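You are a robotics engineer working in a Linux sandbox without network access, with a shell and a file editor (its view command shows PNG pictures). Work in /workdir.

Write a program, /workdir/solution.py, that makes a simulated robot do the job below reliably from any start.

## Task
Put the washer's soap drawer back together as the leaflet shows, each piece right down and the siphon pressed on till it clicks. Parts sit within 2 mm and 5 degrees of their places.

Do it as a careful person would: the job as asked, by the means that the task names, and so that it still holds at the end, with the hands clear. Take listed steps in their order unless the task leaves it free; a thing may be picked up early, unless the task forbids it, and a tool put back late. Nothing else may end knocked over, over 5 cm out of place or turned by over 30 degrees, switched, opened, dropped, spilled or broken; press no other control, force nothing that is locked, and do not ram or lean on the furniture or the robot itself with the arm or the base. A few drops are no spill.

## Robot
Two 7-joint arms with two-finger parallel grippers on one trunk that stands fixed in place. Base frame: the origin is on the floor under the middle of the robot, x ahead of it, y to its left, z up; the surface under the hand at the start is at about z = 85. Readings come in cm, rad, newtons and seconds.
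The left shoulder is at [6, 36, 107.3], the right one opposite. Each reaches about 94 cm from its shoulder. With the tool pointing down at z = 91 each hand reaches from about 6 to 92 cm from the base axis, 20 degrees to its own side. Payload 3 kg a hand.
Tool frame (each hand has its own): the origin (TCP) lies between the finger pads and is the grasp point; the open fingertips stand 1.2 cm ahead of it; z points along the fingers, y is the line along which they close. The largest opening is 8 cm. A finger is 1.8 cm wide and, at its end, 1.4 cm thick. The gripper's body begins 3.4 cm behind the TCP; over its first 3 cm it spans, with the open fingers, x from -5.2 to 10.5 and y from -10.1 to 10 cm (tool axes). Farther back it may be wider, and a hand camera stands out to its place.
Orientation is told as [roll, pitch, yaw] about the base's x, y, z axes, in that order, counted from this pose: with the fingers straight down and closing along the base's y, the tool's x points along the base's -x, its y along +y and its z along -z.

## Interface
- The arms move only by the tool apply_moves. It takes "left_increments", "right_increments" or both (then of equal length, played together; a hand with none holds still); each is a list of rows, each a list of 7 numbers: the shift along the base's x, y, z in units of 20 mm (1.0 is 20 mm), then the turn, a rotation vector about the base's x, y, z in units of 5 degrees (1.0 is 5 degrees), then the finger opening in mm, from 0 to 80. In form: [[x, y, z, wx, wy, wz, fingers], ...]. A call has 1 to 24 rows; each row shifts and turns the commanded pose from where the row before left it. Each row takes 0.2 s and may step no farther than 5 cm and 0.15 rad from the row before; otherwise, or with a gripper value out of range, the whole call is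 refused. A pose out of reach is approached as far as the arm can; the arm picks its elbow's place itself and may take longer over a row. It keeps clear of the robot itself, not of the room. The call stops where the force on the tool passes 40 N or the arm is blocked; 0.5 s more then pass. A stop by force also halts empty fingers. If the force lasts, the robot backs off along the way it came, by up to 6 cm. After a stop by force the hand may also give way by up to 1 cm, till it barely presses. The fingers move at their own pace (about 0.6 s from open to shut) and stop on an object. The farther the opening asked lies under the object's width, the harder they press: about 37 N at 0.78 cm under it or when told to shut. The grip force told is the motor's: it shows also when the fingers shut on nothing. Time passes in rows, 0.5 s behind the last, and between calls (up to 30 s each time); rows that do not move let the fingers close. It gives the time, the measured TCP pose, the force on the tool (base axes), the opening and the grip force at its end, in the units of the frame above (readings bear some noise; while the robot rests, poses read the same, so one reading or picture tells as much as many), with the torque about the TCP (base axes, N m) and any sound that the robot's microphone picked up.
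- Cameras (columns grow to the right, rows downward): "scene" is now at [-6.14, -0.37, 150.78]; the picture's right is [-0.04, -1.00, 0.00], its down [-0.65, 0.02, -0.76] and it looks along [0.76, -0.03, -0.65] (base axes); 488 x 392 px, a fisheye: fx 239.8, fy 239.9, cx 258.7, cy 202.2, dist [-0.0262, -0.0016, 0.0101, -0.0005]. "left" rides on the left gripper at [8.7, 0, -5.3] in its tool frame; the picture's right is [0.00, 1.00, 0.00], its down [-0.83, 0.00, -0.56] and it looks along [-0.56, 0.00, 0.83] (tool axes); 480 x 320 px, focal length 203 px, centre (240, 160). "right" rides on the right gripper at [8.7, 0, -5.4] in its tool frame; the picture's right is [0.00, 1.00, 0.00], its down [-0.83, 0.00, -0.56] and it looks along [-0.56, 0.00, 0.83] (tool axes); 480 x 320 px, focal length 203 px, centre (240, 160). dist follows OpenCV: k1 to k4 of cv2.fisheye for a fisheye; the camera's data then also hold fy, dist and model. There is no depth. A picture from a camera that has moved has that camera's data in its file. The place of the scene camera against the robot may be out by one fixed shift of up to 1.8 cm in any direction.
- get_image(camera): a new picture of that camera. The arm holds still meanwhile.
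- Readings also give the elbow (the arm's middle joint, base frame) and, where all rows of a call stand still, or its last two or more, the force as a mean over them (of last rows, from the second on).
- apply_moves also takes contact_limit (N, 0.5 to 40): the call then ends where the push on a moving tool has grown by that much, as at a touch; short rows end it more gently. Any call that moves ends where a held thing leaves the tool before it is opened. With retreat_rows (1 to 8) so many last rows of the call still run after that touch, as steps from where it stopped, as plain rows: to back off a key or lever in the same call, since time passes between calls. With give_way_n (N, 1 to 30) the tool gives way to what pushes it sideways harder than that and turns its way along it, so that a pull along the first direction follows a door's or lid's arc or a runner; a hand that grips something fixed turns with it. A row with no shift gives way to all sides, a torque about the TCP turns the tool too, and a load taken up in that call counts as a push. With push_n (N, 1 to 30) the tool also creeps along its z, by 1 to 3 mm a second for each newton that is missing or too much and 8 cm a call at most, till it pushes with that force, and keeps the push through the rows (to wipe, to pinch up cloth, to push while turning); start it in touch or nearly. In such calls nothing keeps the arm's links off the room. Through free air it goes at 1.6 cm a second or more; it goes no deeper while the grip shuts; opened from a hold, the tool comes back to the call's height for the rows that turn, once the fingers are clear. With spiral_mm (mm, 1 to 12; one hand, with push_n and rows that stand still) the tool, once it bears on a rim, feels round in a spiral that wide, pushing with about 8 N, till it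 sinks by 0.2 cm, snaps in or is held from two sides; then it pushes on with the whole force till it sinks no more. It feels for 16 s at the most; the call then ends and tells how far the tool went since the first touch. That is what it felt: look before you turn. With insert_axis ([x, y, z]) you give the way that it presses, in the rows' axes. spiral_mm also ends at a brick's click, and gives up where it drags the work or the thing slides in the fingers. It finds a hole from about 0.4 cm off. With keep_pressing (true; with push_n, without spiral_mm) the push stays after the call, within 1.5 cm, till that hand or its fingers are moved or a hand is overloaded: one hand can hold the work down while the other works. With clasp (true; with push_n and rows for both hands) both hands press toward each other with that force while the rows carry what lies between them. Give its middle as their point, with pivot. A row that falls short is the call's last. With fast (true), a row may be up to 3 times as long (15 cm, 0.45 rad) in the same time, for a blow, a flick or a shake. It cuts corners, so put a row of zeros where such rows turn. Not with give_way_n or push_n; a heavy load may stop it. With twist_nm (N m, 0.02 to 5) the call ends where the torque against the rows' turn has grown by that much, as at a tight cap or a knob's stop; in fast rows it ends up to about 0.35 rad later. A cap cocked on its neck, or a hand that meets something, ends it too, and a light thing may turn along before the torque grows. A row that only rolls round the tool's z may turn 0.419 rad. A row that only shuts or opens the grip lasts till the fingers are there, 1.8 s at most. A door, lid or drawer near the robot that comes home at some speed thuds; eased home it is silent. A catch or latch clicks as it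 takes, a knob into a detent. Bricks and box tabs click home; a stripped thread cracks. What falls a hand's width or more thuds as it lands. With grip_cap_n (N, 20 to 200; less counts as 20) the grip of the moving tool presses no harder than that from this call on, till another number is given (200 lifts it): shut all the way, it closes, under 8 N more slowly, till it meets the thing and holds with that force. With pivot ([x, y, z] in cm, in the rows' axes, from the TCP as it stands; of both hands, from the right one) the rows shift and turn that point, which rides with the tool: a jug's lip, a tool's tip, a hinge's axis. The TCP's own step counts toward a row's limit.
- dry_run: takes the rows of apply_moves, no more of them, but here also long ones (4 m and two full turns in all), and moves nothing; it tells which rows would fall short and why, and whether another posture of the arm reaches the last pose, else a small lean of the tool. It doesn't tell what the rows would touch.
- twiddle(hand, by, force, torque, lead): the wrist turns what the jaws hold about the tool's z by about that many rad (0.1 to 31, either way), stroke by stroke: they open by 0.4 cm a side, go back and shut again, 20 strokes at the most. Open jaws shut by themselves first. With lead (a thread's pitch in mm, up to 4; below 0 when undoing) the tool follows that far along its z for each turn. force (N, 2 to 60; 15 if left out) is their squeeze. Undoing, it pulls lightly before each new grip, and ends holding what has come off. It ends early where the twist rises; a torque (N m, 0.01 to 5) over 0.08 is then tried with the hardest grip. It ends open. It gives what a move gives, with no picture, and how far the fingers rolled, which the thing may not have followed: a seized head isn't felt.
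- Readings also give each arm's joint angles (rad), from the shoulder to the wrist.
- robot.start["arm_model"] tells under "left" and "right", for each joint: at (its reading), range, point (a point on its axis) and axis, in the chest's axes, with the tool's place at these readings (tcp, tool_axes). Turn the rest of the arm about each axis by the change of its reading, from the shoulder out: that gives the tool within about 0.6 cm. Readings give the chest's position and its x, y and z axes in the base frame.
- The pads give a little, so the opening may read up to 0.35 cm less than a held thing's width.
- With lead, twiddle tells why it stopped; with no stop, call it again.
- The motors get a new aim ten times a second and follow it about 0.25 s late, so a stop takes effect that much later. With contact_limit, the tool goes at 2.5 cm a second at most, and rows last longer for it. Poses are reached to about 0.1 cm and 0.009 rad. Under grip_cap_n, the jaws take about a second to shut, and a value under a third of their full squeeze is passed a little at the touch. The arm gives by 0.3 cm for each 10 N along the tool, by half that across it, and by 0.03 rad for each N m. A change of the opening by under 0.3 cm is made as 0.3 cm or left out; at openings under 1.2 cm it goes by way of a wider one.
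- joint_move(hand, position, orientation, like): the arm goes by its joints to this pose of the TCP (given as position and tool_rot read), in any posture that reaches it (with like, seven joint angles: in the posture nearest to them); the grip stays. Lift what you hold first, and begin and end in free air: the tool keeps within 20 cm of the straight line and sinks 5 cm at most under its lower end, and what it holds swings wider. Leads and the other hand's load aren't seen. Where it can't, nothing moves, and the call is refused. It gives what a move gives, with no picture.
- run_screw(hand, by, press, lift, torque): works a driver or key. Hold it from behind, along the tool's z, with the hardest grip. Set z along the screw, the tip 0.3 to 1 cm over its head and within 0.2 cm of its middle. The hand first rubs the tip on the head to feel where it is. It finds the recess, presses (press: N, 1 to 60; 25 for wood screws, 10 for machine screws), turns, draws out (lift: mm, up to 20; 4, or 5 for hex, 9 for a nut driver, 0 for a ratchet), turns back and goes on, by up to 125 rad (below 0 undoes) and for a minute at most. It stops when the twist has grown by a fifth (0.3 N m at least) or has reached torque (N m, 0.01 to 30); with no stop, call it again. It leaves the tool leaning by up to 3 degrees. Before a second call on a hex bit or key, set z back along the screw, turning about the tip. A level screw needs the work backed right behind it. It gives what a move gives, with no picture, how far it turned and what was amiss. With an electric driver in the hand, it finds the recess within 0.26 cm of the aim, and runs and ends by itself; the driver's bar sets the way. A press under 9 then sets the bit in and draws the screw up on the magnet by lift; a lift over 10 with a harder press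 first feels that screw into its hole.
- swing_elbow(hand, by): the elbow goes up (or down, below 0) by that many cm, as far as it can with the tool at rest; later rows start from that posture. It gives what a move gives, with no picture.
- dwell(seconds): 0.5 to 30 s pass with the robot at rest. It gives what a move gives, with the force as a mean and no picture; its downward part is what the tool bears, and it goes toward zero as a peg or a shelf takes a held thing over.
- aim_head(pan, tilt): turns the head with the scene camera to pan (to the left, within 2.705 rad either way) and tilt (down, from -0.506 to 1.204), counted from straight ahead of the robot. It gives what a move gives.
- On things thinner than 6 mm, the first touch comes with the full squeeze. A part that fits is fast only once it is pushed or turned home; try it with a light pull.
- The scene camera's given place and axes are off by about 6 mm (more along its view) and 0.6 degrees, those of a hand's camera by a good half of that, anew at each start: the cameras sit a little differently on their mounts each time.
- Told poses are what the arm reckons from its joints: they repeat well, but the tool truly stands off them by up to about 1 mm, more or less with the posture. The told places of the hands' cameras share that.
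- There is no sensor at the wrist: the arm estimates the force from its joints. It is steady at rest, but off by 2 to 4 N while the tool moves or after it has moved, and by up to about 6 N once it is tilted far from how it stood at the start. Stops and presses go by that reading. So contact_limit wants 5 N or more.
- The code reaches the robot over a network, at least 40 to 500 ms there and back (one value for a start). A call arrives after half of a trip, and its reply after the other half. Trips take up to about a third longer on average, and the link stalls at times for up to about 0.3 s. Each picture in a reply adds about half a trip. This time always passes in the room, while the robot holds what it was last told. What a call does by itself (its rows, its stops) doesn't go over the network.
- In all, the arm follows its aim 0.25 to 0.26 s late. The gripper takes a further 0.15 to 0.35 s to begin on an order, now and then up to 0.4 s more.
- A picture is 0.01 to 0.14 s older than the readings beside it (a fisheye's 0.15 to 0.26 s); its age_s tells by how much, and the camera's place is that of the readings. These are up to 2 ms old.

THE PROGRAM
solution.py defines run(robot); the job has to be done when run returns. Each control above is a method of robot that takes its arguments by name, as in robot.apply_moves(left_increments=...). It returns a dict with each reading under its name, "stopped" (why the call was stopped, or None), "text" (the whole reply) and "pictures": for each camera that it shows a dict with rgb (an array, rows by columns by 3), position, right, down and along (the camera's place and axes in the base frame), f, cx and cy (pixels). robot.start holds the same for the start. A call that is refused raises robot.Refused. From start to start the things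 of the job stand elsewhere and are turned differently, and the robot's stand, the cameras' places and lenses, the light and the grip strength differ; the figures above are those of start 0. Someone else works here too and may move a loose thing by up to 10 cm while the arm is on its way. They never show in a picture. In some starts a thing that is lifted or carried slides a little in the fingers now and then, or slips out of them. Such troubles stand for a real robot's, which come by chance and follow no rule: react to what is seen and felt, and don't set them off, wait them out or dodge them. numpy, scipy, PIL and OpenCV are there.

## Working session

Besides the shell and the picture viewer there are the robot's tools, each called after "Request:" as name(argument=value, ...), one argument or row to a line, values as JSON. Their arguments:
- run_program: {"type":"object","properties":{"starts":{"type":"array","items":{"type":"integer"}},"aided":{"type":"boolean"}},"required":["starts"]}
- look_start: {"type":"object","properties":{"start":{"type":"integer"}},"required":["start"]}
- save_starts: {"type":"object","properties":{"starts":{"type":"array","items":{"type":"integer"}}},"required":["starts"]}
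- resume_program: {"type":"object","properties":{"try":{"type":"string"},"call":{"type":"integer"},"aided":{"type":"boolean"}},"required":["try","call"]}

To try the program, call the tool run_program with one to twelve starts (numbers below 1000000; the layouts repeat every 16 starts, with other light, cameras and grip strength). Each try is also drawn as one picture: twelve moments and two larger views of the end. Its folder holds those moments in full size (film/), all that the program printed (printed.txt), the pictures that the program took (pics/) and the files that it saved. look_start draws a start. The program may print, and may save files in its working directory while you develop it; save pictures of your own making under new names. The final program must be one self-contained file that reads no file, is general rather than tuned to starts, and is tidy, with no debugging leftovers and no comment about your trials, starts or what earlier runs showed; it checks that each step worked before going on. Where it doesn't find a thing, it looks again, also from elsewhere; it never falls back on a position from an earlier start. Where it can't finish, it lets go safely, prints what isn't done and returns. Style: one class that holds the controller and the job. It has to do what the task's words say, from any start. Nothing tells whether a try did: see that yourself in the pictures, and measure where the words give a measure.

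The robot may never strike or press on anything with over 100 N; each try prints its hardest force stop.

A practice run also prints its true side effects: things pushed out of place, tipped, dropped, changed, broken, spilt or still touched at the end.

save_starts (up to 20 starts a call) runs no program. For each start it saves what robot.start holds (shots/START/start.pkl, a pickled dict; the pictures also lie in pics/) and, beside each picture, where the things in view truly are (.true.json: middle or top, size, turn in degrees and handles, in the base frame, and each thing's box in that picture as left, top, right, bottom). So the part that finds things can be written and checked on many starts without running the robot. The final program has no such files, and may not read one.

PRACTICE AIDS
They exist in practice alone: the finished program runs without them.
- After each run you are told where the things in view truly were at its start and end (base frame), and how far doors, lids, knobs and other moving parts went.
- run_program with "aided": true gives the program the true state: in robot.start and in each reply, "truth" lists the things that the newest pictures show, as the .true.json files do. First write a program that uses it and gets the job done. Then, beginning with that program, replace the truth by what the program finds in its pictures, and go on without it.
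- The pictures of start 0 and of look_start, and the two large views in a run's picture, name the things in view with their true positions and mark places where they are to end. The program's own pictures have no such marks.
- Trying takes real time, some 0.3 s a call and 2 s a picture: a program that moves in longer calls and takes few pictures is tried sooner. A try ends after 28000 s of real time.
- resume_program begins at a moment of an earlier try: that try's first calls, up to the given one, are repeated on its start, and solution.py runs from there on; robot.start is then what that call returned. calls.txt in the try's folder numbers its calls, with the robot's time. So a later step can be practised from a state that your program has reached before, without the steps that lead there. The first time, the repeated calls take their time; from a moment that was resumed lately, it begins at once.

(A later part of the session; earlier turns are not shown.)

```bash
cd /workdir; cat src/b_see.py
```

```text
class DrawerJob:
    """Finds the pieces, and fits them in the leaflet's order. A step that goes wrong raises
    RuntimeError, and the piece is then taken up again from wherever it is."""

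    def __init__(self, robot):
        self.robot = robot
        self.state = robot.start
        self.aim = {hand: self.tool(hand) for hand in SIDES}
        self.opening = {hand: WIDE_OPEN for hand in SIDES}
        self.shoulder = {hand: np.add(robot.start["chest position"],
                                      robot.start["arm_model"][hand]["point"][0]) for hand in SIDES}
        self.lens = {hand: inverse(self.tool(hand)) @ self.told_camera(robot.start["pictures"][hand])
                     for hand in SIDES}
        self.mount_error = {hand: np.zeros(6) for hand in SIDES}
        self.gain = {}
        self.places = {}    # the poses of the things that lie about or sit in the drawer
        self.held = None    # the piece in a hand: its name, the hand, the grasp and the mishaps since
        self.last_seen = {}
        self.failed = []    # the grasps that have gone wrong
        self.doubted = []   # the pieces that a picture has missed in passing
        self.reserve = 1.0  # how much of the usual margin the plans keep
        self.clicked = False
        self.done = []

    # ------------------------------------------------------------------------ pictures

    @staticmethod
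    def told_camera(picture):
        left, _, right = np.linalg.svd(np.column_stack([picture[k] for k in ("right", "down", "along")]))
        pose = shift(*picture["position"])
        pose[:3, :3] = left @ right
        return pose

    def take_view(self, camera):
        """A new picture, with all that is needed to project into it."""
        picture = self.robot.get_image(camera=camera)["pictures"][camera]
        hands = [hand_boxes(self.tool(hand), self.gap(hand)) if hand != camera
                 else placed(self.tool(hand), fingers(self.gap(hand))) for hand in SIDES]
        view = Record(camera=camera, picture=picture, told=self.told_camera(picture),
                      error=np.zeros(6), hands=joined(hands))
        self.classify(view)
        return view

    def classify(self, view):
        """Marks how well each pixel matches each colour."""
        view.rgb = view.picture["rgb"].astype(np.float32) * self.gain.get(view.camera, np.float32(1))
        red, green, blue = cv2.split(cv2.GaussianBlur(view.rgb, (0, 0), 0.7) + 3)
        red, blue = red / green, blue / green
        neutral = ramp(blue, 0.8, 0.88) * ramp(blue, 1.26, 1.16)
        pale = neutral * ramp(red, 0.75, 0.81) * ramp(red, 1.2, 1.1)
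        mossy = neutral * ramp(red, 0.85, 0.78) * ramp(red, 0.45, 0.55)
        view.match = {"blue": ramp(blue, 1.13, 1.3) * ramp(red / blue, 0.72, 0.6),
                      "green": mossy * ramp(green, 12, 24) * ramp(green, 150, 125),
                      "white": np.maximum(pale * ramp(green, 45, 65), neutral * ramp(green, 140, 170)),
                      "grey": pale * ramp(blue / red - green / 1500, 1.06, 1.12) * ramp(abs(green - 100), 70, 50)}

    def balance_colours(self, views):
        """Takes the camera's colour cast and brightness out, going by the mat."""
        spots = carry(self.places["mat"], list(product(np.arange(-8.5, 9), np.arange(-27, 28), [0])))
        samples = []
        for view in views:
            pixels, inside = self.project(view, spots)
            column, row = pixels[inside].round().astype(int).T
            samples.append(view.picture["rgb"][row, column][view.match["green"][row, column] > 0.5])
        samples = np.vstack(samples) + 0.5
        if len(samples) > 50:
            tint = np.median(samples / samples[:, 1:2], axis=0)
            level = np.clip(80 / np.median(samples[:, 1]), 0.75, 1.35)
            self.gain[views[0].camera] = np.float32(level * np.array([0.69, 1, 1]) / tint)
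        for view in views:
            self.classify(view)

    def camera_pose(self, view):
        return view.told @ twist(self.mount_error.get(view.camera, 0) + view.error)

    def project(self, view, points):
        """The pixels of points, and which of them lie in the picture."""
        picture = view.picture
        local = carry(inverse(self.camera_pose(view)), points)
        flat = local[:, :2] / np.maximum(local[:, 2:], 0.1)
        if picture.get("model") == "fisheye":
            angle = np.arctan(np.linalg.norm(flat, axis=1, keepdims=True))
            flat = unit(flat) * angle * np.polyval([*picture["dist"][::-1], 1], angle ** 2)
        pixels = flat * [picture["f"], picture.get("fy", picture["f"])] + [picture["cx"], picture["cy"]] - 0.5
        size = np.array(picture["rgb"].shape[1::-1])
        return pixels, (local[:, 2] > 2) & (pixels > 3).all(1) & (pixels < size - 4).all(1)

    def things(self, without=(), colour=None):
        """The boxes of the things whose places are known, or of those of one colour."""
        return joined(placed(pose, MODELS[name].boxes) for name, pose in self.places.items()
                      if name != "mat" and name not in without and colour in (None, MODELS[name].colour))

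    def hidden(self, view, name, points):
        """Which points the view cannot tell about: covered, or with a like colour behind them."""
        eye = self.camera_pose(view)[:3, 3]
        covers, backdrop = [view.hands, self.things([name])], [self.things([name], MODELS[name].colour)]
        if "mat" in self.places:
            covers += [placed(self.places["mat"], boxes) for boxes in (HOLDERS, LEAFLET)]
            if MODELS[name].colour == "white":
                backdrop.append(placed(self.places["mat"], LEAFLET))
        return in_the_way(joined(covers), eye, points) | in_the_way(joined(backdrop), eye, points, beyond=True)

    def outline(self, view, name, pose):
        """The points of a thing's outline and marks that the view shows, their outward
        directions, and their kinds: 0 for an edge, 1 or -1 for a light or a dark line."""
        thing = MODELS[name]
        eye = carry(inverse(pose), self.camera_pose(view)[:3, 3])
        facing = np.einsum("nkj,nj->nk", thing.normals, thing.points - eye) < 0
        keep = facing[:, 0] != facing[:, 1]
        points = thing.points[keep]
        outward = unit(np.cross(points - eye, thing.along[keep]))
        outward *= np.sign((outward * thing.normals[keep].sum(1)).sum(1))[:, None]
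        keep = thing.inner[keep] | ~pierces(thing.hulls, eye, points + 0.12 * outward)
        points, outward, kinds = points[keep], outward[keep], np.zeros(keep.sum())
        if thing.marks:
            spots, along, signs = thing.marks
            keep = ~in_the_way(thing.boxes, eye, spots + 0.1 * Z)
            points, kinds = np.vstack([points, spots[keep]]), np.r_[kinds, signs[keep]]
            outward = np.vstack([outward, unit(np.cross(spots - eye, along))[keep]])
        points, outward = carry(pose, points), outward @ pose[:3, :3].T
        keep = self.project(view, points)[1]
        points, outward, kinds = points[keep], outward[keep], kinds[keep]
        both_sides = np.vstack([points + 0.15 * outward, points - 0.2 * outward])
        hidden = self.hidden(view, name, both_sides).reshape(2, -1).any(0)
        return points[~hidden], outward[~hidden], kinds[~hidden]

    def trace(self, view, name, pose, reach):
        """Looks for the real edge within reach pixels across each point of the outline."""
        points, outward, kinds = self.outline(view, name, pose)
        if not len(points):
            return None
        pixels = self.project(view, points)[0]
        eye = self.camera_pose(view)[:3, 3]
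        along = unit(self.project(view, points + 0.02 * unit(np.cross(points - eye, outward)))[0] - pixels)
        across = along[:, ::-1] * [1, -1]
        across *= np.sign(((self.project(view, points + 0.02 * outward)[0] - pixels) * across).sum(1))[:, None]
        steps = np.arange(-reach - 3, reach + 3.1, 0.5)
        grid = pixels[:, None] + steps[:, None] * across[:, None]

        def sample(image):
            return sum(cv2.remap(image, (grid + k * along[:, None]).astype(np.float32), None,
                                 cv2.INTER_LINEAR, borderMode=cv2.BORDER_REPLICATE) for k in (-1, 0, 1)) / 3

        colours, match = sample(view.rgb), sample(view.match[MODELS[name].colour])
        slope = 2 * gaussian_filter1d(colours, 1.2, axis=1, order=1)
        ridge = -4 * kinds[:, None] * gaussian_filter1d(colours.mean(2), 2.0, axis=1, order=2)
        edge = (kinds == 0)[:, None]
        if MODELS[name].colour == "blue":
            step = slope @ [0.6, 0.4, -1.0]
        else:
            step = np.linalg.norm(slope, axis=2) / np.sqrt(3)
        strength = np.where(edge, step, 2 * ridge)
        inside, outside = np.roll(match, 3, axis=1), np.roll(match, -4, axis=1)
        likely = np.where(edge, (0.05 + inside) * (1.25 - outside), 1.0)
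        peak = (strength >= np.roll(strength, 1, axis=1)) & (strength > np.roll(strength, -1, axis=1))
        worth = np.where(peak & (abs(steps) <= reach) & (strength > 2.5),
                         np.sqrt(abs(strength)) * likely * np.exp(-0.5 * (steps / reach) ** 2), 0)
        rows, best = np.arange(len(points)), np.clip(worth.argmax(1), 1, len(steps) - 2)
        before, at, after = (strength[rows, best + k] for k in (-1, 0, 1))
        offset = steps[best] + 0.25 * (before - after) / np.minimum(before - 2 * at + after, -1e-6)
        found = worth[rows, best] > 0.3
        return Record(points=carry(inverse(pose), points[found]), across=across[found], edge=edge[found, 0],
                      pixels=(pixels + offset[:, None] * across)[found], offset=offset[found],
                      likely=np.minimum(likely[rows, best][found], 1), strength=at[found], expected=len(points))

    def agreement(self, name, pose, views):
        """The share of a thing's outline that the views bear out."""
        traces = [trace for trace in (self.trace(view, name, pose, 3) for view in views) if trace]
        hits = sum((np.exp(-0.5 * (trace.offset / 0.8) ** 2) * ramp(trace.likely, 0.05, 0.4)
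                    * ramp(trace.strength, 2.5, 6.5)).sum() for trace in traces)
        return hits / (sum(trace.expected for trace in traces) + 5)

    @staticmethod
    def guess(name, pose, spreads, frame=None):
        """A pose to be refined, and how far it may be off along and about the frame's axes."""
        if frame is None:
            frame = shift(*carry(pose, MODELS[name].middle))
        return Record(name=name, pose=pose, frame=frame, spreads=np.array(spreads, float))

    def refine(self, guesses, views, reaches=(8, 5, 3, 2), view_play=0.0, calibrate=False):
        """Fits things to the edges in the views, by robust least squares, and returns their poses.

        view_play: how far each view after the first may be out. calibrate: fit the mounts, too."""
        count, cameras = len(guesses), sorted({view.camera for view in views})
        spreads = [guess.spreads for guess in guesses]
        spreads += [np.repeat([1, 0.015], 3) * max(view_play * (k > 0 or calibrate), 1e-4)
                    for k in range(len(views))]
        spreads += [np.repeat([0.3, 0.006], 3) * (1 if calibrate else 1e-4) for _ in cameras]
        blocks = len(spreads)
        spreads = np.r_[np.concatenate(spreads), np.full(count * len(views), 0.3)]
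        values = np.zeros(len(spreads))
        if calibrate:
            values[6 * (count + len(views)):6 * blocks] = np.concatenate([self.mount_error[c] for c in cameras])

        def apply():
            sixes = values[:6 * blocks].reshape(-1, 6)
            for view, error in zip(views, sixes[count:]):
                view.error = error.copy()
            if calibrate:
                self.mount_error.update(zip(cameras, sixes[count + len(views):].copy()))
            return [guess.frame @ twist(six) @ inverse(guess.frame) @ guess.pose
                    for guess, six in zip(guesses, sixes)]

        poses = apply()
        for reach in reaches:
            traces = {(g, v): self.trace(views[v], guesses[g].name, poses[g], reach)
                      for g, v in product(range(count), range(len(views)))}
            for scale in (reach / 2.5, reach / 4, reach / 5):
                normal, pull = np.diag(spreads ** -2), values / spreads ** 2
                for (g, v), trace in traces.items():
                    if not trace or not len(trace.points):
                        continue
                    view, swell = views[v], 6 * blocks + g * len(views) + v
                    camera, points = self.camera_pose(view), carry(poses[g], trace.points)
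                    miss = ((self.project(view, points)[0] - trace.pixels) * trace.across).sum(1)
                    miss += values[swell] * trace.edge
                    local = carry(inverse(camera), points)
                    slope = np.column_stack([trace.across, -(trace.across * local[:, :2]).sum(1) / local[:, 2]])
                    slope *= view.picture["f"] / local[:, 2:]
                    to_frame = inverse(guesses[g].frame)
                    own = slope @ (to_frame @ camera)[:3, :3].T
                    by_camera = -np.hstack([slope, np.cross(local, slope)])
                    jacobian = np.zeros((len(miss), len(values)))
                    jacobian[:, 6 * g:6 * g + 6] = np.hstack(
                        [own, np.cross(carry(to_frame, points) - values[6 * g:6 * g + 3], own)])
                    for block in (count + v, count + len(views) + cameras.index(view.camera)):
                        jacobian[:, 6 * block:6 * block + 6] = by_camera
                    jacobian[:, swell] = trace.edge
                    weight = (0.3 + 0.7 * trace.likely) / (1 + (miss / scale) ** 2) ** 2 / max(scale, 0.6) ** 2
                    normal += jacobian.T @ (jacobian * weight[:, None])
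                    pull += jacobian.T @ (weight * miss)
                values -= np.linalg.solve(normal, pull)
                poses = apply()
        return poses

    def space(self, name, views, spots):
        """How well each spot has a thing's colour in all views that show it; 0 where none does."""
        filled, seen = np.ones(len(spots)), np.zeros(len(spots), bool)
        drawings = joined(placed(self.places["mat"], LEAFLET) for _ in self.places.keys() & {"mat"})
        for view in views:
            pixels, shown = self.project(view, spots)
            shown[shown] = ~(self.hidden(view, name, spots[shown])
                             | in_the_way(drawings, view.told[:3, 3], spots[shown], beyond=True))
            column, row = pixels[shown].round().astype(int).T
            filled[shown] = np.minimum(filled[shown], view.match[MODELS[name].colour][row, column])
            seen |= shown
        return np.float32((filled - 0.4) * seen)

    @staticmethod
    def template(name, pose, height, cell):
        """A filter that answers to a thing's cross section with free space round it."""
        thing = MODELS[name]
        size = int(np.linalg.norm(carry(pose, thing.corners)[:, :2], axis=1).max() / cell) + 5
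        inner = np.zeros((2 * size + 1,) * 2, np.uint8)
        for frame, half in zip(*placed(pose, thing.boxes)):
            ends = carry(frame, np.array(list(product((-1, 1), repeat=3))) * half)
            if name == "shell" or ends[:, 2].min() - 0.3 < height < ends[:, 2].max() + 0.3:
                cv2.fillConvexPoly(inner, cv2.convexHull(np.int32((ends[:, 1::-1] / cell + size) * 16)), 1, shift=4)
        outer = cv2.dilate(inner, np.ones((7, 7))) - inner
        return np.float32(inner / inner.sum() - outer / outer.sum())

    def candidates(self, name, views, middle, extent, floors, yaws, count):
        """Rough poses of a thing: so many for each way that it can lie on each of the floors."""
        thing, cell, poses = MODELS[name], 0.4, []
        xs, ys = (np.arange(at - far, at + far, cell) for at, far in zip(middle, extent))
        for (rest, height), floor in product(thing.rests, floors):
            lying = shift(*-carry(rest, thing.middle)[:2], -carry(rest, thing.corners)[:, 2].min()) @ rest
            spots = np.stack(np.meshgrid(xs, ys, [floor + height], indexing="ij"), -1).reshape(-1, 3)
            space, found, distinct = self.space(name, views, spots).reshape(len(xs), len(ys)), [], []
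            for yaw in yaws:
                score = cv2.filter2D(space, -1, self.template(name, turn(z=yaw) @ lying, height, cell),
                                     borderType=cv2.BORDER_CONSTANT)
                for _ in range(2):
                    i, j = np.unravel_index(score.argmax(), score.shape)
                    found.append((score[i, j], shift(xs[i], ys[j], floor) @ turn(z=yaw) @ lying))
                    score[max(i - 8, 0):i + 9, max(j - 8, 0):j + 9] = -1
            for score, pose in sorted(found, key=lambda entry: -entry[0]):
                if score > 0.2 and len(distinct) < count and all(
                        min(self.mismatch(name, pose, alike) for alike in (other, half_turned(other, thing.middle))) > 2
                        for other in distinct):
                    distinct.append(pose)
            poses += distinct
        return poses

    def tumbled(self, name, views, middle, count=14):
        """Rough poses of a piece that may lean any way: those that best fill what has its colour."""
        thing, cell, shape = MODELS[name], 0.4, np.array([90, 90, 32])
        corner = np.r_[middle[:2] - cell * shape[:2] / 2, TABLE_HEIGHT - 2 * cell]
        spots = corner + cell * np.indices(shape).reshape(3, -1).T
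        space = np.where(spots[:, 2] > TABLE_HEIGHT - cell, self.space(name, views, spots), -0.4).reshape(shape)
        centres = np.argsort(-gaussian_filter(space, 2.0), axis=None)[:1200]
        centres = np.column_stack(np.unravel_index(centres, shape))
        padded = np.pad(gaussian_filter(space, 0.6), 24, constant_values=-0.2)
        strides = np.array(padded.strides) // padded.itemsize
        rim = (thing.points - thing.middle)[::len(thing.points) // 50]
        probes = np.vstack([rim - 0.3 * unit(rim), rim + 0.9 * unit(rim)])
        weights, found, poses = np.repeat([1.0, -0.5], len(rim)), [], []
        for rotation in Rotation.random(3000, random_state=0):
            offsets = np.rint(rotation.apply(probes) / cell).astype(int) @ strides
            scores = padded.take(((centres + 24) @ strides)[:, None] + offsets) @ weights
            found.append((scores.max(), corner + cell * centres[scores.argmax()], rotation))
        for score, centre, rotation in sorted(found, key=lambda entry: -entry[0]):
            pose = twist([*centre, *rotation.as_rotvec()]) @ shift(*-thing.middle)
            if score > 0 and len(poses) < count and all(self.mismatch(name, pose, other) > 2 for other in poses):
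                poses.append(pose)
        return poses

    @staticmethod
    def mismatch(name, pose, other):
        """How far the corners of a thing lie apart between two poses, at the most."""
        thing = MODELS[name]
        corners = np.outer([0, 6.8], Z) if name == "siphon" else thing.corners
        spins = (0, 180) if name in ("gate", "divider") else (0,)
        return min(np.linalg.norm(carry(pose @ turn(z=spin), corners) - carry(other, corners), axis=1).max()
                   for spin in spins)

    def best_fit(self, name, poses, views, spreads, frame=None, reaches=(9, 6, 4, 3, 2)):
        """Refines each of the poses, and returns the best with its agreement. That is less for a
        loose piece that would be sunk in the table or hang in the air."""
        best = None, 0.0
        for pose in poses:
            pose, = self.refine([self.guess(name, pose, spreads, frame)], views, reaches)
            agreement = self.agreement(name, pose, views)
            if name in ORDER and not self.held:
                boxes, supports = placed(pose, MODELS[name].boxes), joined([self.ground(), self.things([name])])
                agreement -= 0.3 * max(-clearance(boxes, self.ground()) - 0.25, clearance(boxes, supports) - 0.4, 0)
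            best = max(best, (pose, agreement), key=lambda entry: entry[1])
        return best
```

```bash
cd /workdir; cat src/c_move.py
```

```text
    # ------------------------------------------------------------------------ arms

    def tool(self, hand):
        pose = shift(*self.state[f"{hand}_position"])
        pose[:3, :3] = Rotation.from_euler("xyz", self.state[f"{hand}_tool_rot"]).as_matrix()
        return pose @ DOWN

    def gap(self, hand):
        return self.state[f"{hand}_finger_gap"]

    def load(self, hand):
        return self.held if self.held and self.held.hand == hand else None

    def easy_yaw(self, hand, pose):
        """The tool's yaw with the wrist's last joint in the middle of its range."""
        return heading(pose[:3, 3] - self.shoulder[hand]) - 45 * SIDES[hand]

    def posture(self, hand, pose):
        """A tool pose as its position, its lean, and a yaw that does not pass the wrist's stop."""
        axis = np.cross(pose[:3, 2], Z)
        lean = unit(axis) * np.degrees(np.arctan2(np.linalg.norm(axis), -pose[2, 2]))
        yaw, easy = heading(-(turn(*-lean) @ pose)[:3, 0]), self.easy_yaw(hand, pose)
        return np.r_[pose[:3, 3], lean[:2], easy + wrapped(yaw - easy)]

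    def wrist(self, hand, pose):
        flange = carry(pose, -20.7 * Z)
        inward = self.shoulder[hand] - flange
        return flange + 8.8 * unit(inward - (inward @ pose[:3, 2]) * pose[:3, 2])

    def strain(self, hand, pose, reserve=1.0):
        """How awkward a pose is for the arm; infinite if it is out of reach. Plans keep a reserve."""
        stretch = np.linalg.norm(self.wrist(hand, pose) - self.shoulder[hand])
        if not 22 + 3 * reserve < stretch < 71.4 - reserve or pose[2, 2] > 0.4 - 0.2 * reserve:
            return np.inf
        wound = abs(self.posture(hand, pose)[5] - self.easy_yaw(hand, pose))
        if wound > 178 - 16 * reserve:
            return np.inf
        return (1.5 * ramp(stretch, 66, 70.5) + ramp(stretch, 42, 30) + 2 * ramp(wound, 90, 165)
                + 3 * (1 + pose[2, 2]))

    @staticmethod
    def body(pose, gap, load=None):
        """The boxes of a hand and of what it carries."""
        carried = [placed(pose @ inverse(load.grasp.pose), MODELS[load.name].boxes)] if load else []
        return joined([hand_boxes(pose, gap)] + carried)

    def forearm(self, hand, pose):
        wrist = self.wrist(hand, pose)
        back = unit(self.shoulder[hand] + 25 * Z - wrist)
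        return axes(unit(np.cross(Z, back)), back, wrist + 13 * back)[None], np.array([[5.5, 5.5, 19]])

    def arm(self, hand, pose):
        """The boxes of a hand as it is now, and of its forearm, at a pose."""
        return joined([self.body(pose, self.gap(hand), self.load(hand)), self.forearm(hand, pose)])

    def ground(self):
        return placed(self.places["mat"], GROUND)

    def obstacles(self, without=()):
        fixed = [placed(self.places["mat"], boxes) for boxes in (LEAFLET, HOLDERS, KEEP_OUT)]
        return joined(fixed + [self.things(without)])

    def all_round(self, hand):
        """All that a moving hand has to keep clear of."""
        load, other = self.load(hand), OTHER[hand]
        return joined([self.obstacles([load.name] if load else []), self.ground(),
                       self.arm(other, self.tool(other))])

    def lifted(self, pose, gap, load=None):
        """The pose raised, if need be, till hand and load pass over anything on the board."""
        frames, halves = self.body(pose, gap, load)
        lowest = (frames[:, 2, 3] - (abs(frames[:, 2, :3]) * halves).sum(1)).min()
        return shift(z=max(self.places["mat"][2, 3] + PASSING_HEIGHT - lowest, 0)) @ pose

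    def between(self, hand, start, end, step, eased=False):
        """Poses that lead from start to end, about step cm or 2 * step degrees apart."""
        start, end = self.posture(hand, start), self.posture(hand, end)
        change = end - start
        length = max(np.linalg.norm(change[:3]), (np.linalg.norm(change[3:5]) + abs(change[5])) / 1.7)
        count = int(length / step) + 1 + eased
        shares = np.arange(1, count + 1) / count
        if eased:
            shares = shares ** 2 * (3 - 2 * shares)
        return [shift(*six[:3]) @ turn(*six[3:5]) @ turn(z=six[5]) @ DOWN
                for six in start + shares[:, None] * change]

    def rows(self, hand, poses):
        steps = zip([self.aim[hand]] + poses, poses)
        return {f"{hand}_increments": [
            [*((end - start)[:3, 3] / 2).tolist(),
             *(np.degrees(rotation_vector(end @ inverse(start))) / 5).tolist(), 10.0 * self.opening[hand]]
            for start, end in steps]}

    def play(self, hand, poses, **options):
        """Leads a hand through poses, and returns why it stopped early, if it did."""
        for first in range(0, len(poses), 24):
            part = poses[first:first + 24]
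            self.state = self.robot.apply_moves(**self.rows(hand, part), **options)
            self.clicked |= bool(self.held) and self.held.name == "siphon" and "snap" in self.state["text"]
            stopped = self.state["stopped"] or ("out of reach" if "out of reach" in self.state["text"] else None)
            lag = inverse(part[-1]) @ self.tool(hand)
            share = 1.0 if stopped else 0.0 if "contact_limit" in options else 0.2
            self.aim[hand] = part[-1] @ twist(share * np.r_[lag[:3, 3], rotation_vector(lag)])
            self.check_hold()
            if stopped:
                return stopped
        return None

    def check_hold(self):
        """Follows the piece in the hand, and notices when it has gone."""
        if self.held:
            name, hand, grasp = self.held.name, self.held.hand, self.held.grasp
            self.places[name] = self.tool(hand) @ inverse(grasp.pose)
            if self.gap(hand) < 0.4 * grasp.width or "left the tool" in self.state["text"]:
                self.held = None
                self.lose(name)
                raise RuntimeError(f"the {name} has slipped out of the fingers")

    def lose(self, name):
        self.last_seen[name] = carry(self.places.pop(name), MODELS[name].middle)

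    def move(self, hand, goal, step=3.0):
        """A straight move through free air."""
        stopped = self.play(hand, self.between(hand, self.aim[hand], goal, step, eased=True))
        if stopped:
            raise RuntimeError(f"the {hand} hand was stopped: {stopped}")

    def feel(self, hand, goal, step=0.4, limit=8):
        """A slow straight move that ends at a touch; returns whether there was one."""
        return bool(self.play(hand, self.between(hand, self.aim[hand], goal, step), contact_limit=limit))

    def set_fingers(self, hand, opening):
        if opening != self.opening[hand]:
            self.opening[hand] = opening
            self.play(hand, [self.aim[hand]] * 4)

    def in_reach(self, hand, poses):
        poses = poses[::-1][::len(poses) // 24 + 1][::-1]
        return "fall short" not in self.robot.dry_run(**self.rows(hand, poses))["text"]

    def detours(self, hand, goal):
        """The corners of ways to a goal, up, over and down: the shortest first, but a load is kept
        from over the open shell, out of which it could hardly be picked."""
        start, load, ways = self.aim[hand], self.load(hand), {}
        first, last = (self.lifted(pose, self.gap(hand), load) for pose in (start, goal))
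        for back, side, rise in product((0, 7, 14, 22), (0, -7, 7) if load else (0,), (0, 4, 9)):
            beside, lane = shift(y=side) @ last, max(first[0, 3], last[0, 3]) - back
            drawn = [shift(min(lane - pose[0, 3], 0), 0, rise) @ pose for pose in (first, beside)]
            corners = [start]
            for corner in (first, *drawn, beside, last, goal):
                if not np.allclose(corner, corners[-1], atol=1e-3):
                    corners.append(corner)
            track = np.array([corner[:3, 3] for corner in corners])
            cost = np.linalg.norm(np.diff(track, axis=0), axis=1).sum() + 3 * len(corners)
            for leg in zip(track, track[1:]) if load else ():
                cost += 2.5 * (abs(carry(inverse(self.places["shell"]), spread(*leg)[0])[:, :2]) < (8, 13)).all(1).sum()
            ways[track.round(2).tobytes()] = cost, corners
        return [corners for _, corners in sorted(ways.values(), key=lambda way: way[0])]

    def paths(self, hand, goal):
        """Those ways to a goal that are within reach and clear of things, the roomy ones first."""
        others, narrow = self.all_round(hand), []
        ends = [(pose[:3, 3], clearance(self.arm(hand, pose), others)) for pose in (self.aim[hand], goal)]
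        for corners in self.detours(hand, goal) if ends[1][1] > -0.1 else ():
            poses = [pose for leg in zip(corners, corners[1:]) for pose in self.between(hand, *leg, 2.5)]
            if any(self.strain(hand, pose, reserve=0) == np.inf for pose in poses):
                continue
            shortfall = 0.0
            for pose in poses:
                wanted = min(2.0, *(0.8 * room + 0.15 * np.linalg.norm(pose[:3, 3] - end) for end, room in ends))
                room = clearance(self.arm(hand, pose), others)
                too_narrow = room < min(0.5, ends[0][1] - 0.1, ends[1][1] - 0.1)
                shortfall = np.inf if too_narrow else max(shortfall, wanted - room)
                if too_narrow:
                    break
            if shortfall == 0:
                yield corners[1:], poses
            elif shortfall < np.inf:
                narrow.append((shortfall, corners[1:], poses))
        yield from (entry[1:] for entry in sorted(narrow, key=lambda entry: entry[0]))

    def travel(self, hand, goal):
        """Takes a hand to a pose by a free path; returns whether there was one."""
        for corners, poses in islice(self.paths(hand, goal), 3):
            if not poses or self.in_reach(hand, poses):
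                for corner in corners:
                    self.move(hand, corner, 2.2 if self.load(hand) else 3.0)
                return True
        return False

    def go(self, hand, goal):
        if not self.travel(hand, goal):
            raise RuntimeError(f"the {hand} hand has no free way")

    def park(self, hand):
        """Takes an empty hand out of the way."""
        x, y, z = self.places["mat"][:3, 3]
        goal = shift(min(x - 20, 48), y + 42 * SIDES[hand], z + 20) @ DOWN
        if np.linalg.norm(self.posture(hand, goal) - self.posture(hand, self.aim[hand])) > 4:
            self.go(hand, goal)

    def untwist(self, hand):
        """Brings an arm whose shoulder has wound up back to its first posture, high over the free table."""
        self.park(OTHER[hand])
        x, y, z = self.places["mat"][:3, 3]
        goal = shift(min(x - 18, 52), y + 25 * SIDES[hand], z + 26) @ DOWN
        self.go(hand, goal)
        self.state = self.robot.joint_move(hand=hand, position=goal[:3, 3].tolist(), orientation=[0, 0, 0],
                                           like=self.robot.start[f"{hand}_joint angles"])
        self.aim[hand] = self.tool(hand)
        self.check_hold()

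    # ------------------------------------------------------------------------ looking

    def look(self, hand, points, distances, merit, room=3.0):
        """Takes a picture of points from the free viewpoint that has the most merit, if there is one.

        merit: a function of the direction and the distance of a view."""
        target, other, options = np.mean(points, axis=0), OTHER[hand], []
        for yaw, lean, distance in product(range(0, 360, 30), (25, 10, -5, -20, -35), distances):
            upright = turn(z=yaw) @ turn(y=lean) @ DOWN
            camera = upright @ self.lens[hand]
            pose = shift(*target - distance * camera[:3, 2] - camera[:3, 3]) @ upright
            effort = np.linalg.norm(self.posture(hand, pose) - self.posture(hand, self.aim[hand]))
            cost = 0.15 * self.strain(hand, pose) + effort / 1000 - merit(camera[:3, 2], distance)
            if cost < np.inf:
                options.append((cost, pose))
        others, tried = self.all_round(hand), 0
        screens = joined([hand_boxes(self.tool(other), self.gap(other)), placed(self.places["mat"], LEAFLET)])
        for _, pose in sorted(options, key=lambda option: option[0]):
            eye = (pose @ self.lens[hand])[:3, 3]
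            if (self.lifted(pose, self.gap(hand))[2, 3] - pose[2, 3] < 0.01
                    and in_the_way(screens, eye, np.array(points)).mean() < 0.35
                    and clearance(self.arm(hand, pose), others) > room):
                if self.travel(hand, pose):
                    return self.take_view(hand)
                tried += 1
                if tried > 5:
                    break
        return None

    def look_round(self, hand, target, count, distances, room=3.0):
        """Pictures of a place from directions that differ as much as they can."""
        views = []

        def merit(direction, distance):
            apart = [np.linalg.norm(direction - view.told[:3, 2]) for view in views]
            return 2 * min(apart + [0.9]) - distance / 30 - 3 * ramp(direction[2], -0.7, -0.2)

        self.park(OTHER[hand])
        self.set_fingers(hand, WIDE_OPEN)
        while len(views) < count and (view := self.look(hand, [target], distances, merit, room)):
            views.append(view)
        return views
```

```bash
cd /workdir; sed -n 1,330p src/d_job.py
```

```text
    # ------------------------------------------------------------------------ finding things

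    def middle(self, name):
        return carry(self.places[name], MODELS[name].middle)

    def note(self, name, pose):
        """Keeps a thing's pose. What sits in the drawer goes with it."""
        if name == "shell" and self.done:
            moved = pose @ inverse(self.places[name])
            self.places.update({piece: moved @ self.places[piece] for piece in self.done})
        if name == "siphon" and abs(pose[2, 2]) < 0.9:
            pose = pose @ turn(z=heading(-pose[2, :2]))
        self.places[name] = pose

    def find_mat(self, view):
        """Finds the kit board's mat roughly, in one picture; returns whether it is there."""
        rough = self.candidates("mat", [view], (65, 0), (42, 60), [TABLE_HEIGHT + BOARD_HEIGHT], range(-24, 25, 4), 2)
        pose, agreement = self.best_fit("mat", rough, [view], (2, 2, 0.01, 1e-4, 1e-4, 0.1))
        if agreement > GLIMPSED:
            self.places["mat"] = pose
        return agreement > GLIMPSED

    def find_board(self):
        """Draws the hands back, and finds the kit board with the scene camera and then with a hand's."""
        for hand, side in SIDES.items():
            x, y, z = self.aim[hand][:3, 3]
            self.move(hand, shift(min(x, 44), y, max(z, 110)) @ DOWN)
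            self.move(hand, shift(40, 38 * side, max(z, 110)) @ DOWN)
        for pan, tilt in ((0, 0.72), (0.3, 0.6), (-0.3, 0.6), (0, 0.95)):
            self.robot.aim_head(pan=pan, tilt=tilt)
            self.state = self.robot.dwell(seconds=0.5)
            for hand, side in SIDES.items() if self.find_mat(self.take_view("scene")) else ():
                for view in self.look_round(hand, carry(self.places["mat"], (-1, 13 * side, 2)), 1, (32, 36), room=7):
                    self.balance_colours([view])
                    if self.find_mat(view):
                        return
        raise RuntimeError("the kit board is not in sight")

    def find_shell(self, views):
        mat = self.places["mat"]
        yaws = heading(mat[:3, 0]) + np.arange(-40, 41, 5)
        rough = self.candidates("shell", views, mat[:2, 3], (24, 30), [mat[2, 3]], yaws, 3)
        pose, agreement = self.best_fit("shell", rough, views, (1.5, 1.5, 0.5, 0.003, 0.003, 0.1))
        if agreement < 0.15:
            raise RuntimeError("the drawer's shell is not in sight")
        self.note("shell", pose)

    def follow_shell(self, views, guesses=()):
        """Fits the shell anew, since it slides easily, together with other things; returns their poses."""
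        flat = levelled(self.places["shell"], self.places["mat"][2, 3])
        shell, *poses = self.refine([self.guess("shell", flat, (0.3, 0.3, 0.07, 0.002, 0.002, 0.03)), *guesses],
                                    views, (7, 4, 3, 2), view_play=0.08)
        if self.agreement("shell", shell, views) < FOUND:
            self.find_shell(self.look_round(views[-1].camera, self.middle("shell"), 4, (28, 34)))
            raise RuntimeError("the drawer's shell was not where it had been")
        self.note("shell", shell)
        return poses

    def spot(self, name, views, middle, extent, likely=()):
        """The best pose for a piece round a point, or among likely poses, and its agreement."""
        floors = self.places["mat"][2, 3] - np.array([0, BOARD_HEIGHT])
        rough = self.candidates(name, views, middle[:2], extent, floors, range(0, 360, 15), 2)
        rough += [half_turned(pose, MODELS[name].middle) for pose in rough]
        return self.best_fit(name, [*likely, *rough], views, (0.7, 0.7, 0.4, 0.1, 0.1, 0.15))

    def survey(self, distances):
        """Finds all things, and learns how the cameras sit on the hands."""
        self.places, views = {}, []
        self.find_board()
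        for hand, side in SIDES.items():
            seen = self.look_round(hand, carry(self.places["mat"], (-1, 13 * side, 2)), 3, distances + 6, room=3.5)
            seen += self.look_round(hand, carry(self.places["mat"], (0, 0, 3)), 3, distances, room=3.5)
            if len(seen) < 3:
                raise RuntimeError(f"the {hand} hand has no place to look from")
            self.balance_colours(seen)
            views += seen
        self.places["mat"], = self.refine([self.guess("mat", self.places["mat"], (1, 1, 0.5, 0.001, 0.001, 0.02))],
                                          views, (10, 6))
        self.find_shell(views)
        self.calibrate(views)
        if min(self.agreement(name, pose, views) for name, pose in self.places.items()) < GLIMPSED:
            raise RuntimeError("the pictures do not agree with one another")
        for name in ("gate", "divider", "front", "cover", "siphon"):
            if hasattr(MODELS[name], "holder"):
                pose, agreement = self.best_fit(name, [self.places["mat"] @ MODELS[name].holder], views,
                                                (0.3, 0.1, 0.05, 0.02, 0.005, 0.02), reaches=(4, 3, 2))
            else:
                pose, agreement = self.spot(name, views, self.places["mat"][:3, 3], (26, 44))
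            if agreement > FOUND:
                self.note(name, pose)
        self.calibrate(views)

    def calibrate(self, views):
        """Fits all things and the cameras' mounts together."""
        guesses = [self.guess(name, levelled(pose, pose[2, 3]), (0.5, 0.5, 0.5, 0.001, 0.001, 0.03))
                   if name in ("mat", "shell") else self.guess(name, pose, (0.3, 0.3, 0.2, 0.05, 0.05, 0.05))
                   for name, pose in self.places.items()]
        for guess, pose in zip(guesses, self.refine(guesses, views, (7, 5, 3, 2), view_play=0.05, calibrate=True)):
            self.note(guess.name, pose)

    def search(self, name):
        """Looks for a piece where it was last, and then all over the workplace. The longer it
        takes, the poorer a likeness will do."""
        mat, thing = self.places["mat"], MODELS[name]
        areas = [carry(mat, (x, y, 1)) for x, y in ((0, -22), (0, 22), (0, 0), (-20, -15), (-20, 15), (-5, -40))]
        if name in self.last_seen:
            last = np.r_[min(self.last_seen[name][0], mat[0, 3] + 8), self.last_seen[name][1], mat[2, 3] + 1]
            areas = [last] + sorted(areas, key=lambda area: np.linalg.norm(area - last))
        likely = [self.seat(name)] + ([mat @ thing.holder] if hasattr(thing, "holder") else [])
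        best = None, 0.0
        for looks, (distances, area) in enumerate(product(((26, 32), (19, 23)), areas)):
            views = self.look_round("left" if area[1] > mat[1, 3] else "right", area, 4, distances)
            if len(views) > 1:
                found = self.spot(name, views, area, (20, 20), likely + self.tumbled(name, views, area))
                best = max(best, found, key=lambda entry: entry[1])
            if best[1] > max(SURE - 0.04 * looks, FOUND):
                return self.note(name, best[0])
        raise LookupError(f"the {name} is not to be found")

    def missed(self, name, views):
        """Whether the views should show a thing well, and do not."""
        pose = self.places[name]
        return (sum(len(self.outline(view, name, pose)[0]) for view in views) > 25
                and self.best_fit(name, [pose], views, (0.15, 0.15, 0.1, 0.01, 0.01, 0.02))[1] < GLIMPSED)

    # ------------------------------------------------------------------------ planning

    def seat(self, name):
        return self.places["shell"] @ MODELS[name].seat

    def stance(self, hand, name, pose, grasp, obstacles, plays=(0.8, 0.45)):
        """What it costs to have the hand on a piece that rests at pose, and the opening to use.

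        plays: the room to leave between each finger and the piece, in the order of choice."""
        best, tool = (np.inf, None), pose @ grasp.pose
        reserve = 0.3 * self.reserve if self.load(hand) else self.reserve
        if tool[2, 2] > -0.6 or self.strain(hand, tool, reserve) == np.inf:
            return best
        hover = backed_off(tool, HOVER)
        load = name and Record(name=name, grasp=grasp)
        above = [hover, self.lifted(hover, grasp.width), self.lifted(tool, grasp.width, load)]
        strain = max(self.strain(hand, other, reserve) for other in [tool] + above)
        if strain == np.inf:
            return best
        strain += 2 * ramp(SIDES[hand] * (self.places["mat"] - tool)[1, 3], 5, 25)
        overhead = joined([hand_boxes(other, max(grasp.width + 1.6, LOOKING_GAP)) for other in above]
                          + [self.forearm(hand, other) for other in (tool, above[-1])])
        room_overhead = clearance(overhead, obstacles) - 0.6
        for price, play in enumerate(plays):
            opening = float(np.clip(grasp.width + 2 * play, NEARLY_SHUT, WIDE_OPEN))
            if clearance(hand_boxes(tool, opening), self.ground()) > (-0.3 if grasp.on_ground else 0.02):
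                hands = joined(hand_boxes(backed_off(tool, back), opening) for back in (0, 1.5, 3.5))
                room = min(clearance(hands, obstacles), room_overhead)
                if room > 0.15 * reserve:
                    best = min(best, (strain + price + 2 * ramp(room, 1.0, 0.1), opening))
            if best[0] < strain + 1:
                break
        return best

    def seating(self, hand, name, grasp):
        """The cheapest way to bring a piece home with this grasp: the cost, the arrival and the opening."""
        best = np.inf, None, None
        if grasp.final:
            obstacles, seat = self.obstacles([name]), self.seat(name)
            for arrival in sorted(MODELS[name].arrivals, key=lambda a: self.strain(hand, seat @ a @ grasp.pose))[:6]:
                cost, opening = self.stance(hand, name, seat @ arrival, grasp, obstacles, plays=(0.6, 0.25))
                cost += 250 * (1 - arrival[2, 2])
                if cost < best[0]:
                    best = cost, arrival, opening
        return best

    def meeting(self, name, grasps):
        """Where the hands best hold a piece together with these grasps: the cost and its pose."""
        left, right = grasps["left"].pose, grasps["right"].pose
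        across = left[:3, 2] - right[:3, 2]
        if np.linalg.norm(across) < 0.5 or clearance(*(hand_boxes(grasp.pose, min(grasp.width + 1.8, WIDE_OPEN))
                                                       for grasp in grasps.values())) < 0.4:
            return np.inf, None
        down = left[:3, 2] + right[:3, 2]
        down = unit(down) if np.linalg.norm(down) > 0.1 else left[:3, 0]
        own = axes(-unit(across), unit(np.cross(across, np.cross(-down, across))), (left + right)[:3, 3] / 2)
        x, y, z = self.places["mat"][:3, 3]
        spot = (max(x - 20, 50), np.clip(0, y - 10, y + 10)) if x > 63 else (54, y - 22)
        best, others = (np.inf, None), joined([self.obstacles([name]), self.ground()])
        for rise, yaw, roll in product((12, 17), (0, -25, 25), (0, -40, 40, -90, 90, 180)):
            pose = shift(*spot, z + rise) @ turn(z=yaw) @ turn(y=roll) @ inverse(own)
            cost = abs(yaw) / 50 + (rise - 12) / 5 + sum(self.strain(hand, pose @ grasps[hand].pose) for hand in SIDES)
            if cost < best[0] and all(clearance(hand_boxes(pose @ grasp.pose, WIDE_OPEN), others) > 2
                                      for grasp in grasps.values()):
                best = cost, pose
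        return best

    def endings(self, name):
        """For each hand, the grasps that bring a piece home, each with its cost, cheapest first."""
        endings = {hand: [(grasp.cost + self.seating(hand, name, grasp)[0], grasp) for grasp in MODELS[name].grasps]
                   for hand in SIDES}
        return {hand: sorted((entry for entry in entries if entry[0] < np.inf), key=lambda entry: entry[0])
                for hand, entries in endings.items()}

    def handing(self, hand, name, grasp, endings):
        """The cheapest way home by way of the other hand: the cost, its grasp and where they meet."""
        best = np.inf, None, None
        for ending, second in endings[OTHER[hand]]:
            ending += HANDOVER_COST + FAILURE_COST * self.failed.count((OTHER[hand], id(second)))
            if ending < best[0]:
                cost, pose = self.meeting(name, {hand: grasp, OTHER[hand]: second})
                if ending + cost < best[0]:
                    best = ending + cost, second, pose
        return best

    def takings(self, name, pose, without=()):
        """The ways to take a piece up from a pose, cheapest first."""
        obstacles, ways = self.obstacles([name, *without]), []
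        for hand, grasp in product(SIDES, MODELS[name].grasps):
            cost, opening = self.stance(hand, name, pose, grasp, obstacles)
            if cost < np.inf:
                cost += grasp.cost + FAILURE_COST * self.failed.count((hand, id(grasp)))
                ways.append(Record(cost=cost, name=name, hand=hand, grasp=grasp, opening=opening))
        return sorted(ways, key=lambda way: way.cost)

    def route(self, name, pose, endings, without=()):
        """The way to take a piece up from which it is best brought home, or None."""
        best = np.inf, None
        for way in self.takings(name, pose, without):
            if way.cost < best[0]:
                hold = way.grasp.becomes or way.grasp
                onward = min([cost - hold.cost for cost, grasp in endings[way.hand] if grasp is hold], default=np.inf)
                if min(onward, best[0] - way.cost) > HANDOVER_COST + 2:
                    onward = min(onward, self.handing(way.hand, name, hold, endings)[0])
                if way.cost + onward < best[0]:
                    best = way.cost + onward, way
        return best[1]

    def touches(self, name, slide):
        """Random poses that set a fingertip to a piece to slide it: behind it, or pressed on it."""
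        pose, middle, dice = self.places[name], self.middle(name), np.random.default_rng(0)
        points, ahead, across = carry(pose, MODELS[name].points) - middle, unit(slide), unit(np.cross(Z, slide))
        top, height = points[:, 2].max(), np.ptp(points[:, 2])
        draggable = height < 3 and (name != "siphon" or np.linalg.norm(np.cross(slide, pose[:3, 2])) < 2.8)
        for _ in range(2500):
            pressed, aside = draggable and (height < 0.8 or dice.random() < 0.4), 0.7 * dice.choice(points)
            lean, roll = dice.uniform((-45, -15), (45, 0)) / (1 + pressed)
            tool, opening = turn(z=dice.uniform(0, 360)) @ turn(x=roll) @ turn(y=lean) @ DOWN, dice.choice((NEARLY_SHUT, 4.5, 8))
            tip = carry(tool @ shift(y=opening / 2), FINGERTIP)
            spot, depth = aside, 0.0
            if not pressed:
                rear = (points[abs((points - aside) @ across) < 1.5] @ ahead).min()
                spot = aside + (rear - np.ptp(tip @ ahead) / 2 - 0.4 - aside @ ahead) * ahead
                depth = dice.uniform(max(height - 1.5, min(height - 0.35, 0.6)), height - 0.35)
            spot = np.r_[(middle + spot - tip.mean(0))[:2], middle[2] + top - depth - tip[:, 2].min()]
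            yield Record(pose=shift(*spot) @ tool, width=float(opening), on_ground=False, pressed=pressed,
                         rise=depth + 0.5, cost=pressed + abs(aside @ across))

    def pushing(self, name, slide):
        """The best touch to slide a piece by so much, with its hand, or None. The hand comes down
        where the slide ends, and reaches back over the piece."""
        best, obstacles, everything = (np.inf, None), self.obstacles([name]), self.obstacles()
        for touch in self.touches(name, slide):
            start = hand_boxes(touch.pose, touch.width)
            if clearance(start, self.ground()) > 0.1 and clearance(start, obstacles if touch.pressed else everything) > 0.3:
                room = clearance(joined(placed(shift(*share * slide + rise * Z), start)
                                        for share, rise in product((0, 0.5), (0, touch.rise))), obstacles)
                for hand in SIDES if room > 0.3 else ():
                    cost = touch.cost + 2 * ramp(room, 1.5, 0.3) + self.strain(hand, shift(z=touch.rise) @ touch.pose)
                    if cost < best[0]:
                        cost += self.stance(hand, None, shift(*slide), touch, obstacles, plays=(0,))[0]
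                    if cost < best[0]:
                        best = cost, Record(name=name, hand=hand, touch=touch, slide=slide)
        return best[1]

    def sliding(self, name):
        """A way to slide a piece to where it can be taken, or else has more room; or None."""
        pose, boxes, obstacles, slides = self.places[name], MODELS[name].boxes, self.obstacles([name]), []
        barriers = joined([obstacles, placed(shift(z=-0.5), self.ground())])
        start = clearance(placed(pose, boxes), obstacles)
        for angle, length in product(range(0, 360, 30), (2.7, 5, 9)):
            slide = carry(turn(z=angle), length * X)
            on_the_way = [placed(shift(*share * slide) @ pose, boxes) for share in (0.2, 0.4, 0.7, 1)]
            if clearance(joined(on_the_way), barriers) > min(start - 0.1, 0.1):
                gain = min(clearance(on_the_way[-1], obstacles), 8) - start - 0.2 * slide[0]
                gain += 8 * bool(self.takings(name, shift(*slide) @ pose))
                slides += [(gain - FAILURE_COST * self.failed.count((name, *slide)), slide)] * int(gain > 0)
        ways = (self.pushing(name, slide) for _, slide in sorted(slides, key=lambda entry: -entry[0]))
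        return next(filter(None, ways), None)

    def resting_places(self, hand, name, grasp):
        """Where the held piece can be laid on the free table, each with the opening to let it go."""
        thing, mat, pose = MODELS[name], self.places["mat"], self.places[name]
        rest = max((rest for rest, _ in thing.rests), key=lambda rest: rest[2, :3] @ pose[2, :3])
        settled = twist([0, 0, 0, *Rotation.align_vectors([Z], [pose[:3, :3] @ rest[2, :3]])[0].as_rotvec()]) @ pose
        obstacles, places = self.obstacles([name]), []
        for lying, y, yaw in product((settled, pose), (22, 8, -8), sorted(range(-180, 180, 30), key=abs)):
            foot = [*carry(lying, thing.middle)[:2], carry(lying, thing.corners)[:, 2].min()]
            place = mat @ shift(-20, y * SIDES[hand], -BOARD_HEIGHT) @ turn(z=yaw) @ shift(*np.negative(foot)) @ lying
            if clearance(placed(place, thing.boxes), obstacles) > 4 and (lying is settled or not places):
                cost, opening = self.stance(hand, name, shift(z=0.3) @ place, grasp, obstacles)
                if cost < np.inf:
                    places.append((place, opening))
        return places

    # ------------------------------------------------------------------------ handling

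    def shut_on(self, hand, name, grasp):
        """Shuts the fingers; returns the hold if their gap shows that they have the piece as intended.

        The jaws centre the piece, but leave it as it lay between them."""
        off = inverse(self.places[name] @ grasp.pose) @ self.tool(hand)
        grasp = grasp.becomes or grasp
        made = grasp.pose @ twist((off[0, 3], 0, off[2, 3], 0, rotation_vector(off)[1], 0))
        self.set_fingers(hand, 0.0)
        self.play(hand, [self.aim[hand]] * 2)
        if not -min(0.45, 0.6 * grasp.width) < self.gap(hand) - grasp.width < 0.3:
            return None
        return Record(name=name, hand=hand, grasp=Record(**{**vars(grasp), "pose": made}), mishaps=0)

    def check_scene(self, name, view):
        """Finds a piece exactly, from over it, and makes sure that nothing near it has been moved."""
        pose, agreement = self.best_fit(name, [self.places[name]], [view], (0.2, 0.2, 0.04, 0.01, 0.01, 0.03),
                                        reaches=(6, 4, 3, 2))
        moved = [other for other in ORDER if other not in (name, *self.done) and self.doubted.count(other) < 2
                 and np.linalg.norm(self.middle(other) - self.middle(name)) < 22 and self.missed(other, [view])]
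        self.doubted += moved
        if agreement < FOUND:
            moved.append(name)
        for piece in moved:
            self.lose(piece)
        if moved:
            raise RuntimeError(f"not where it was: {', '.join(moved)}")
        self.places[name] = pose
```

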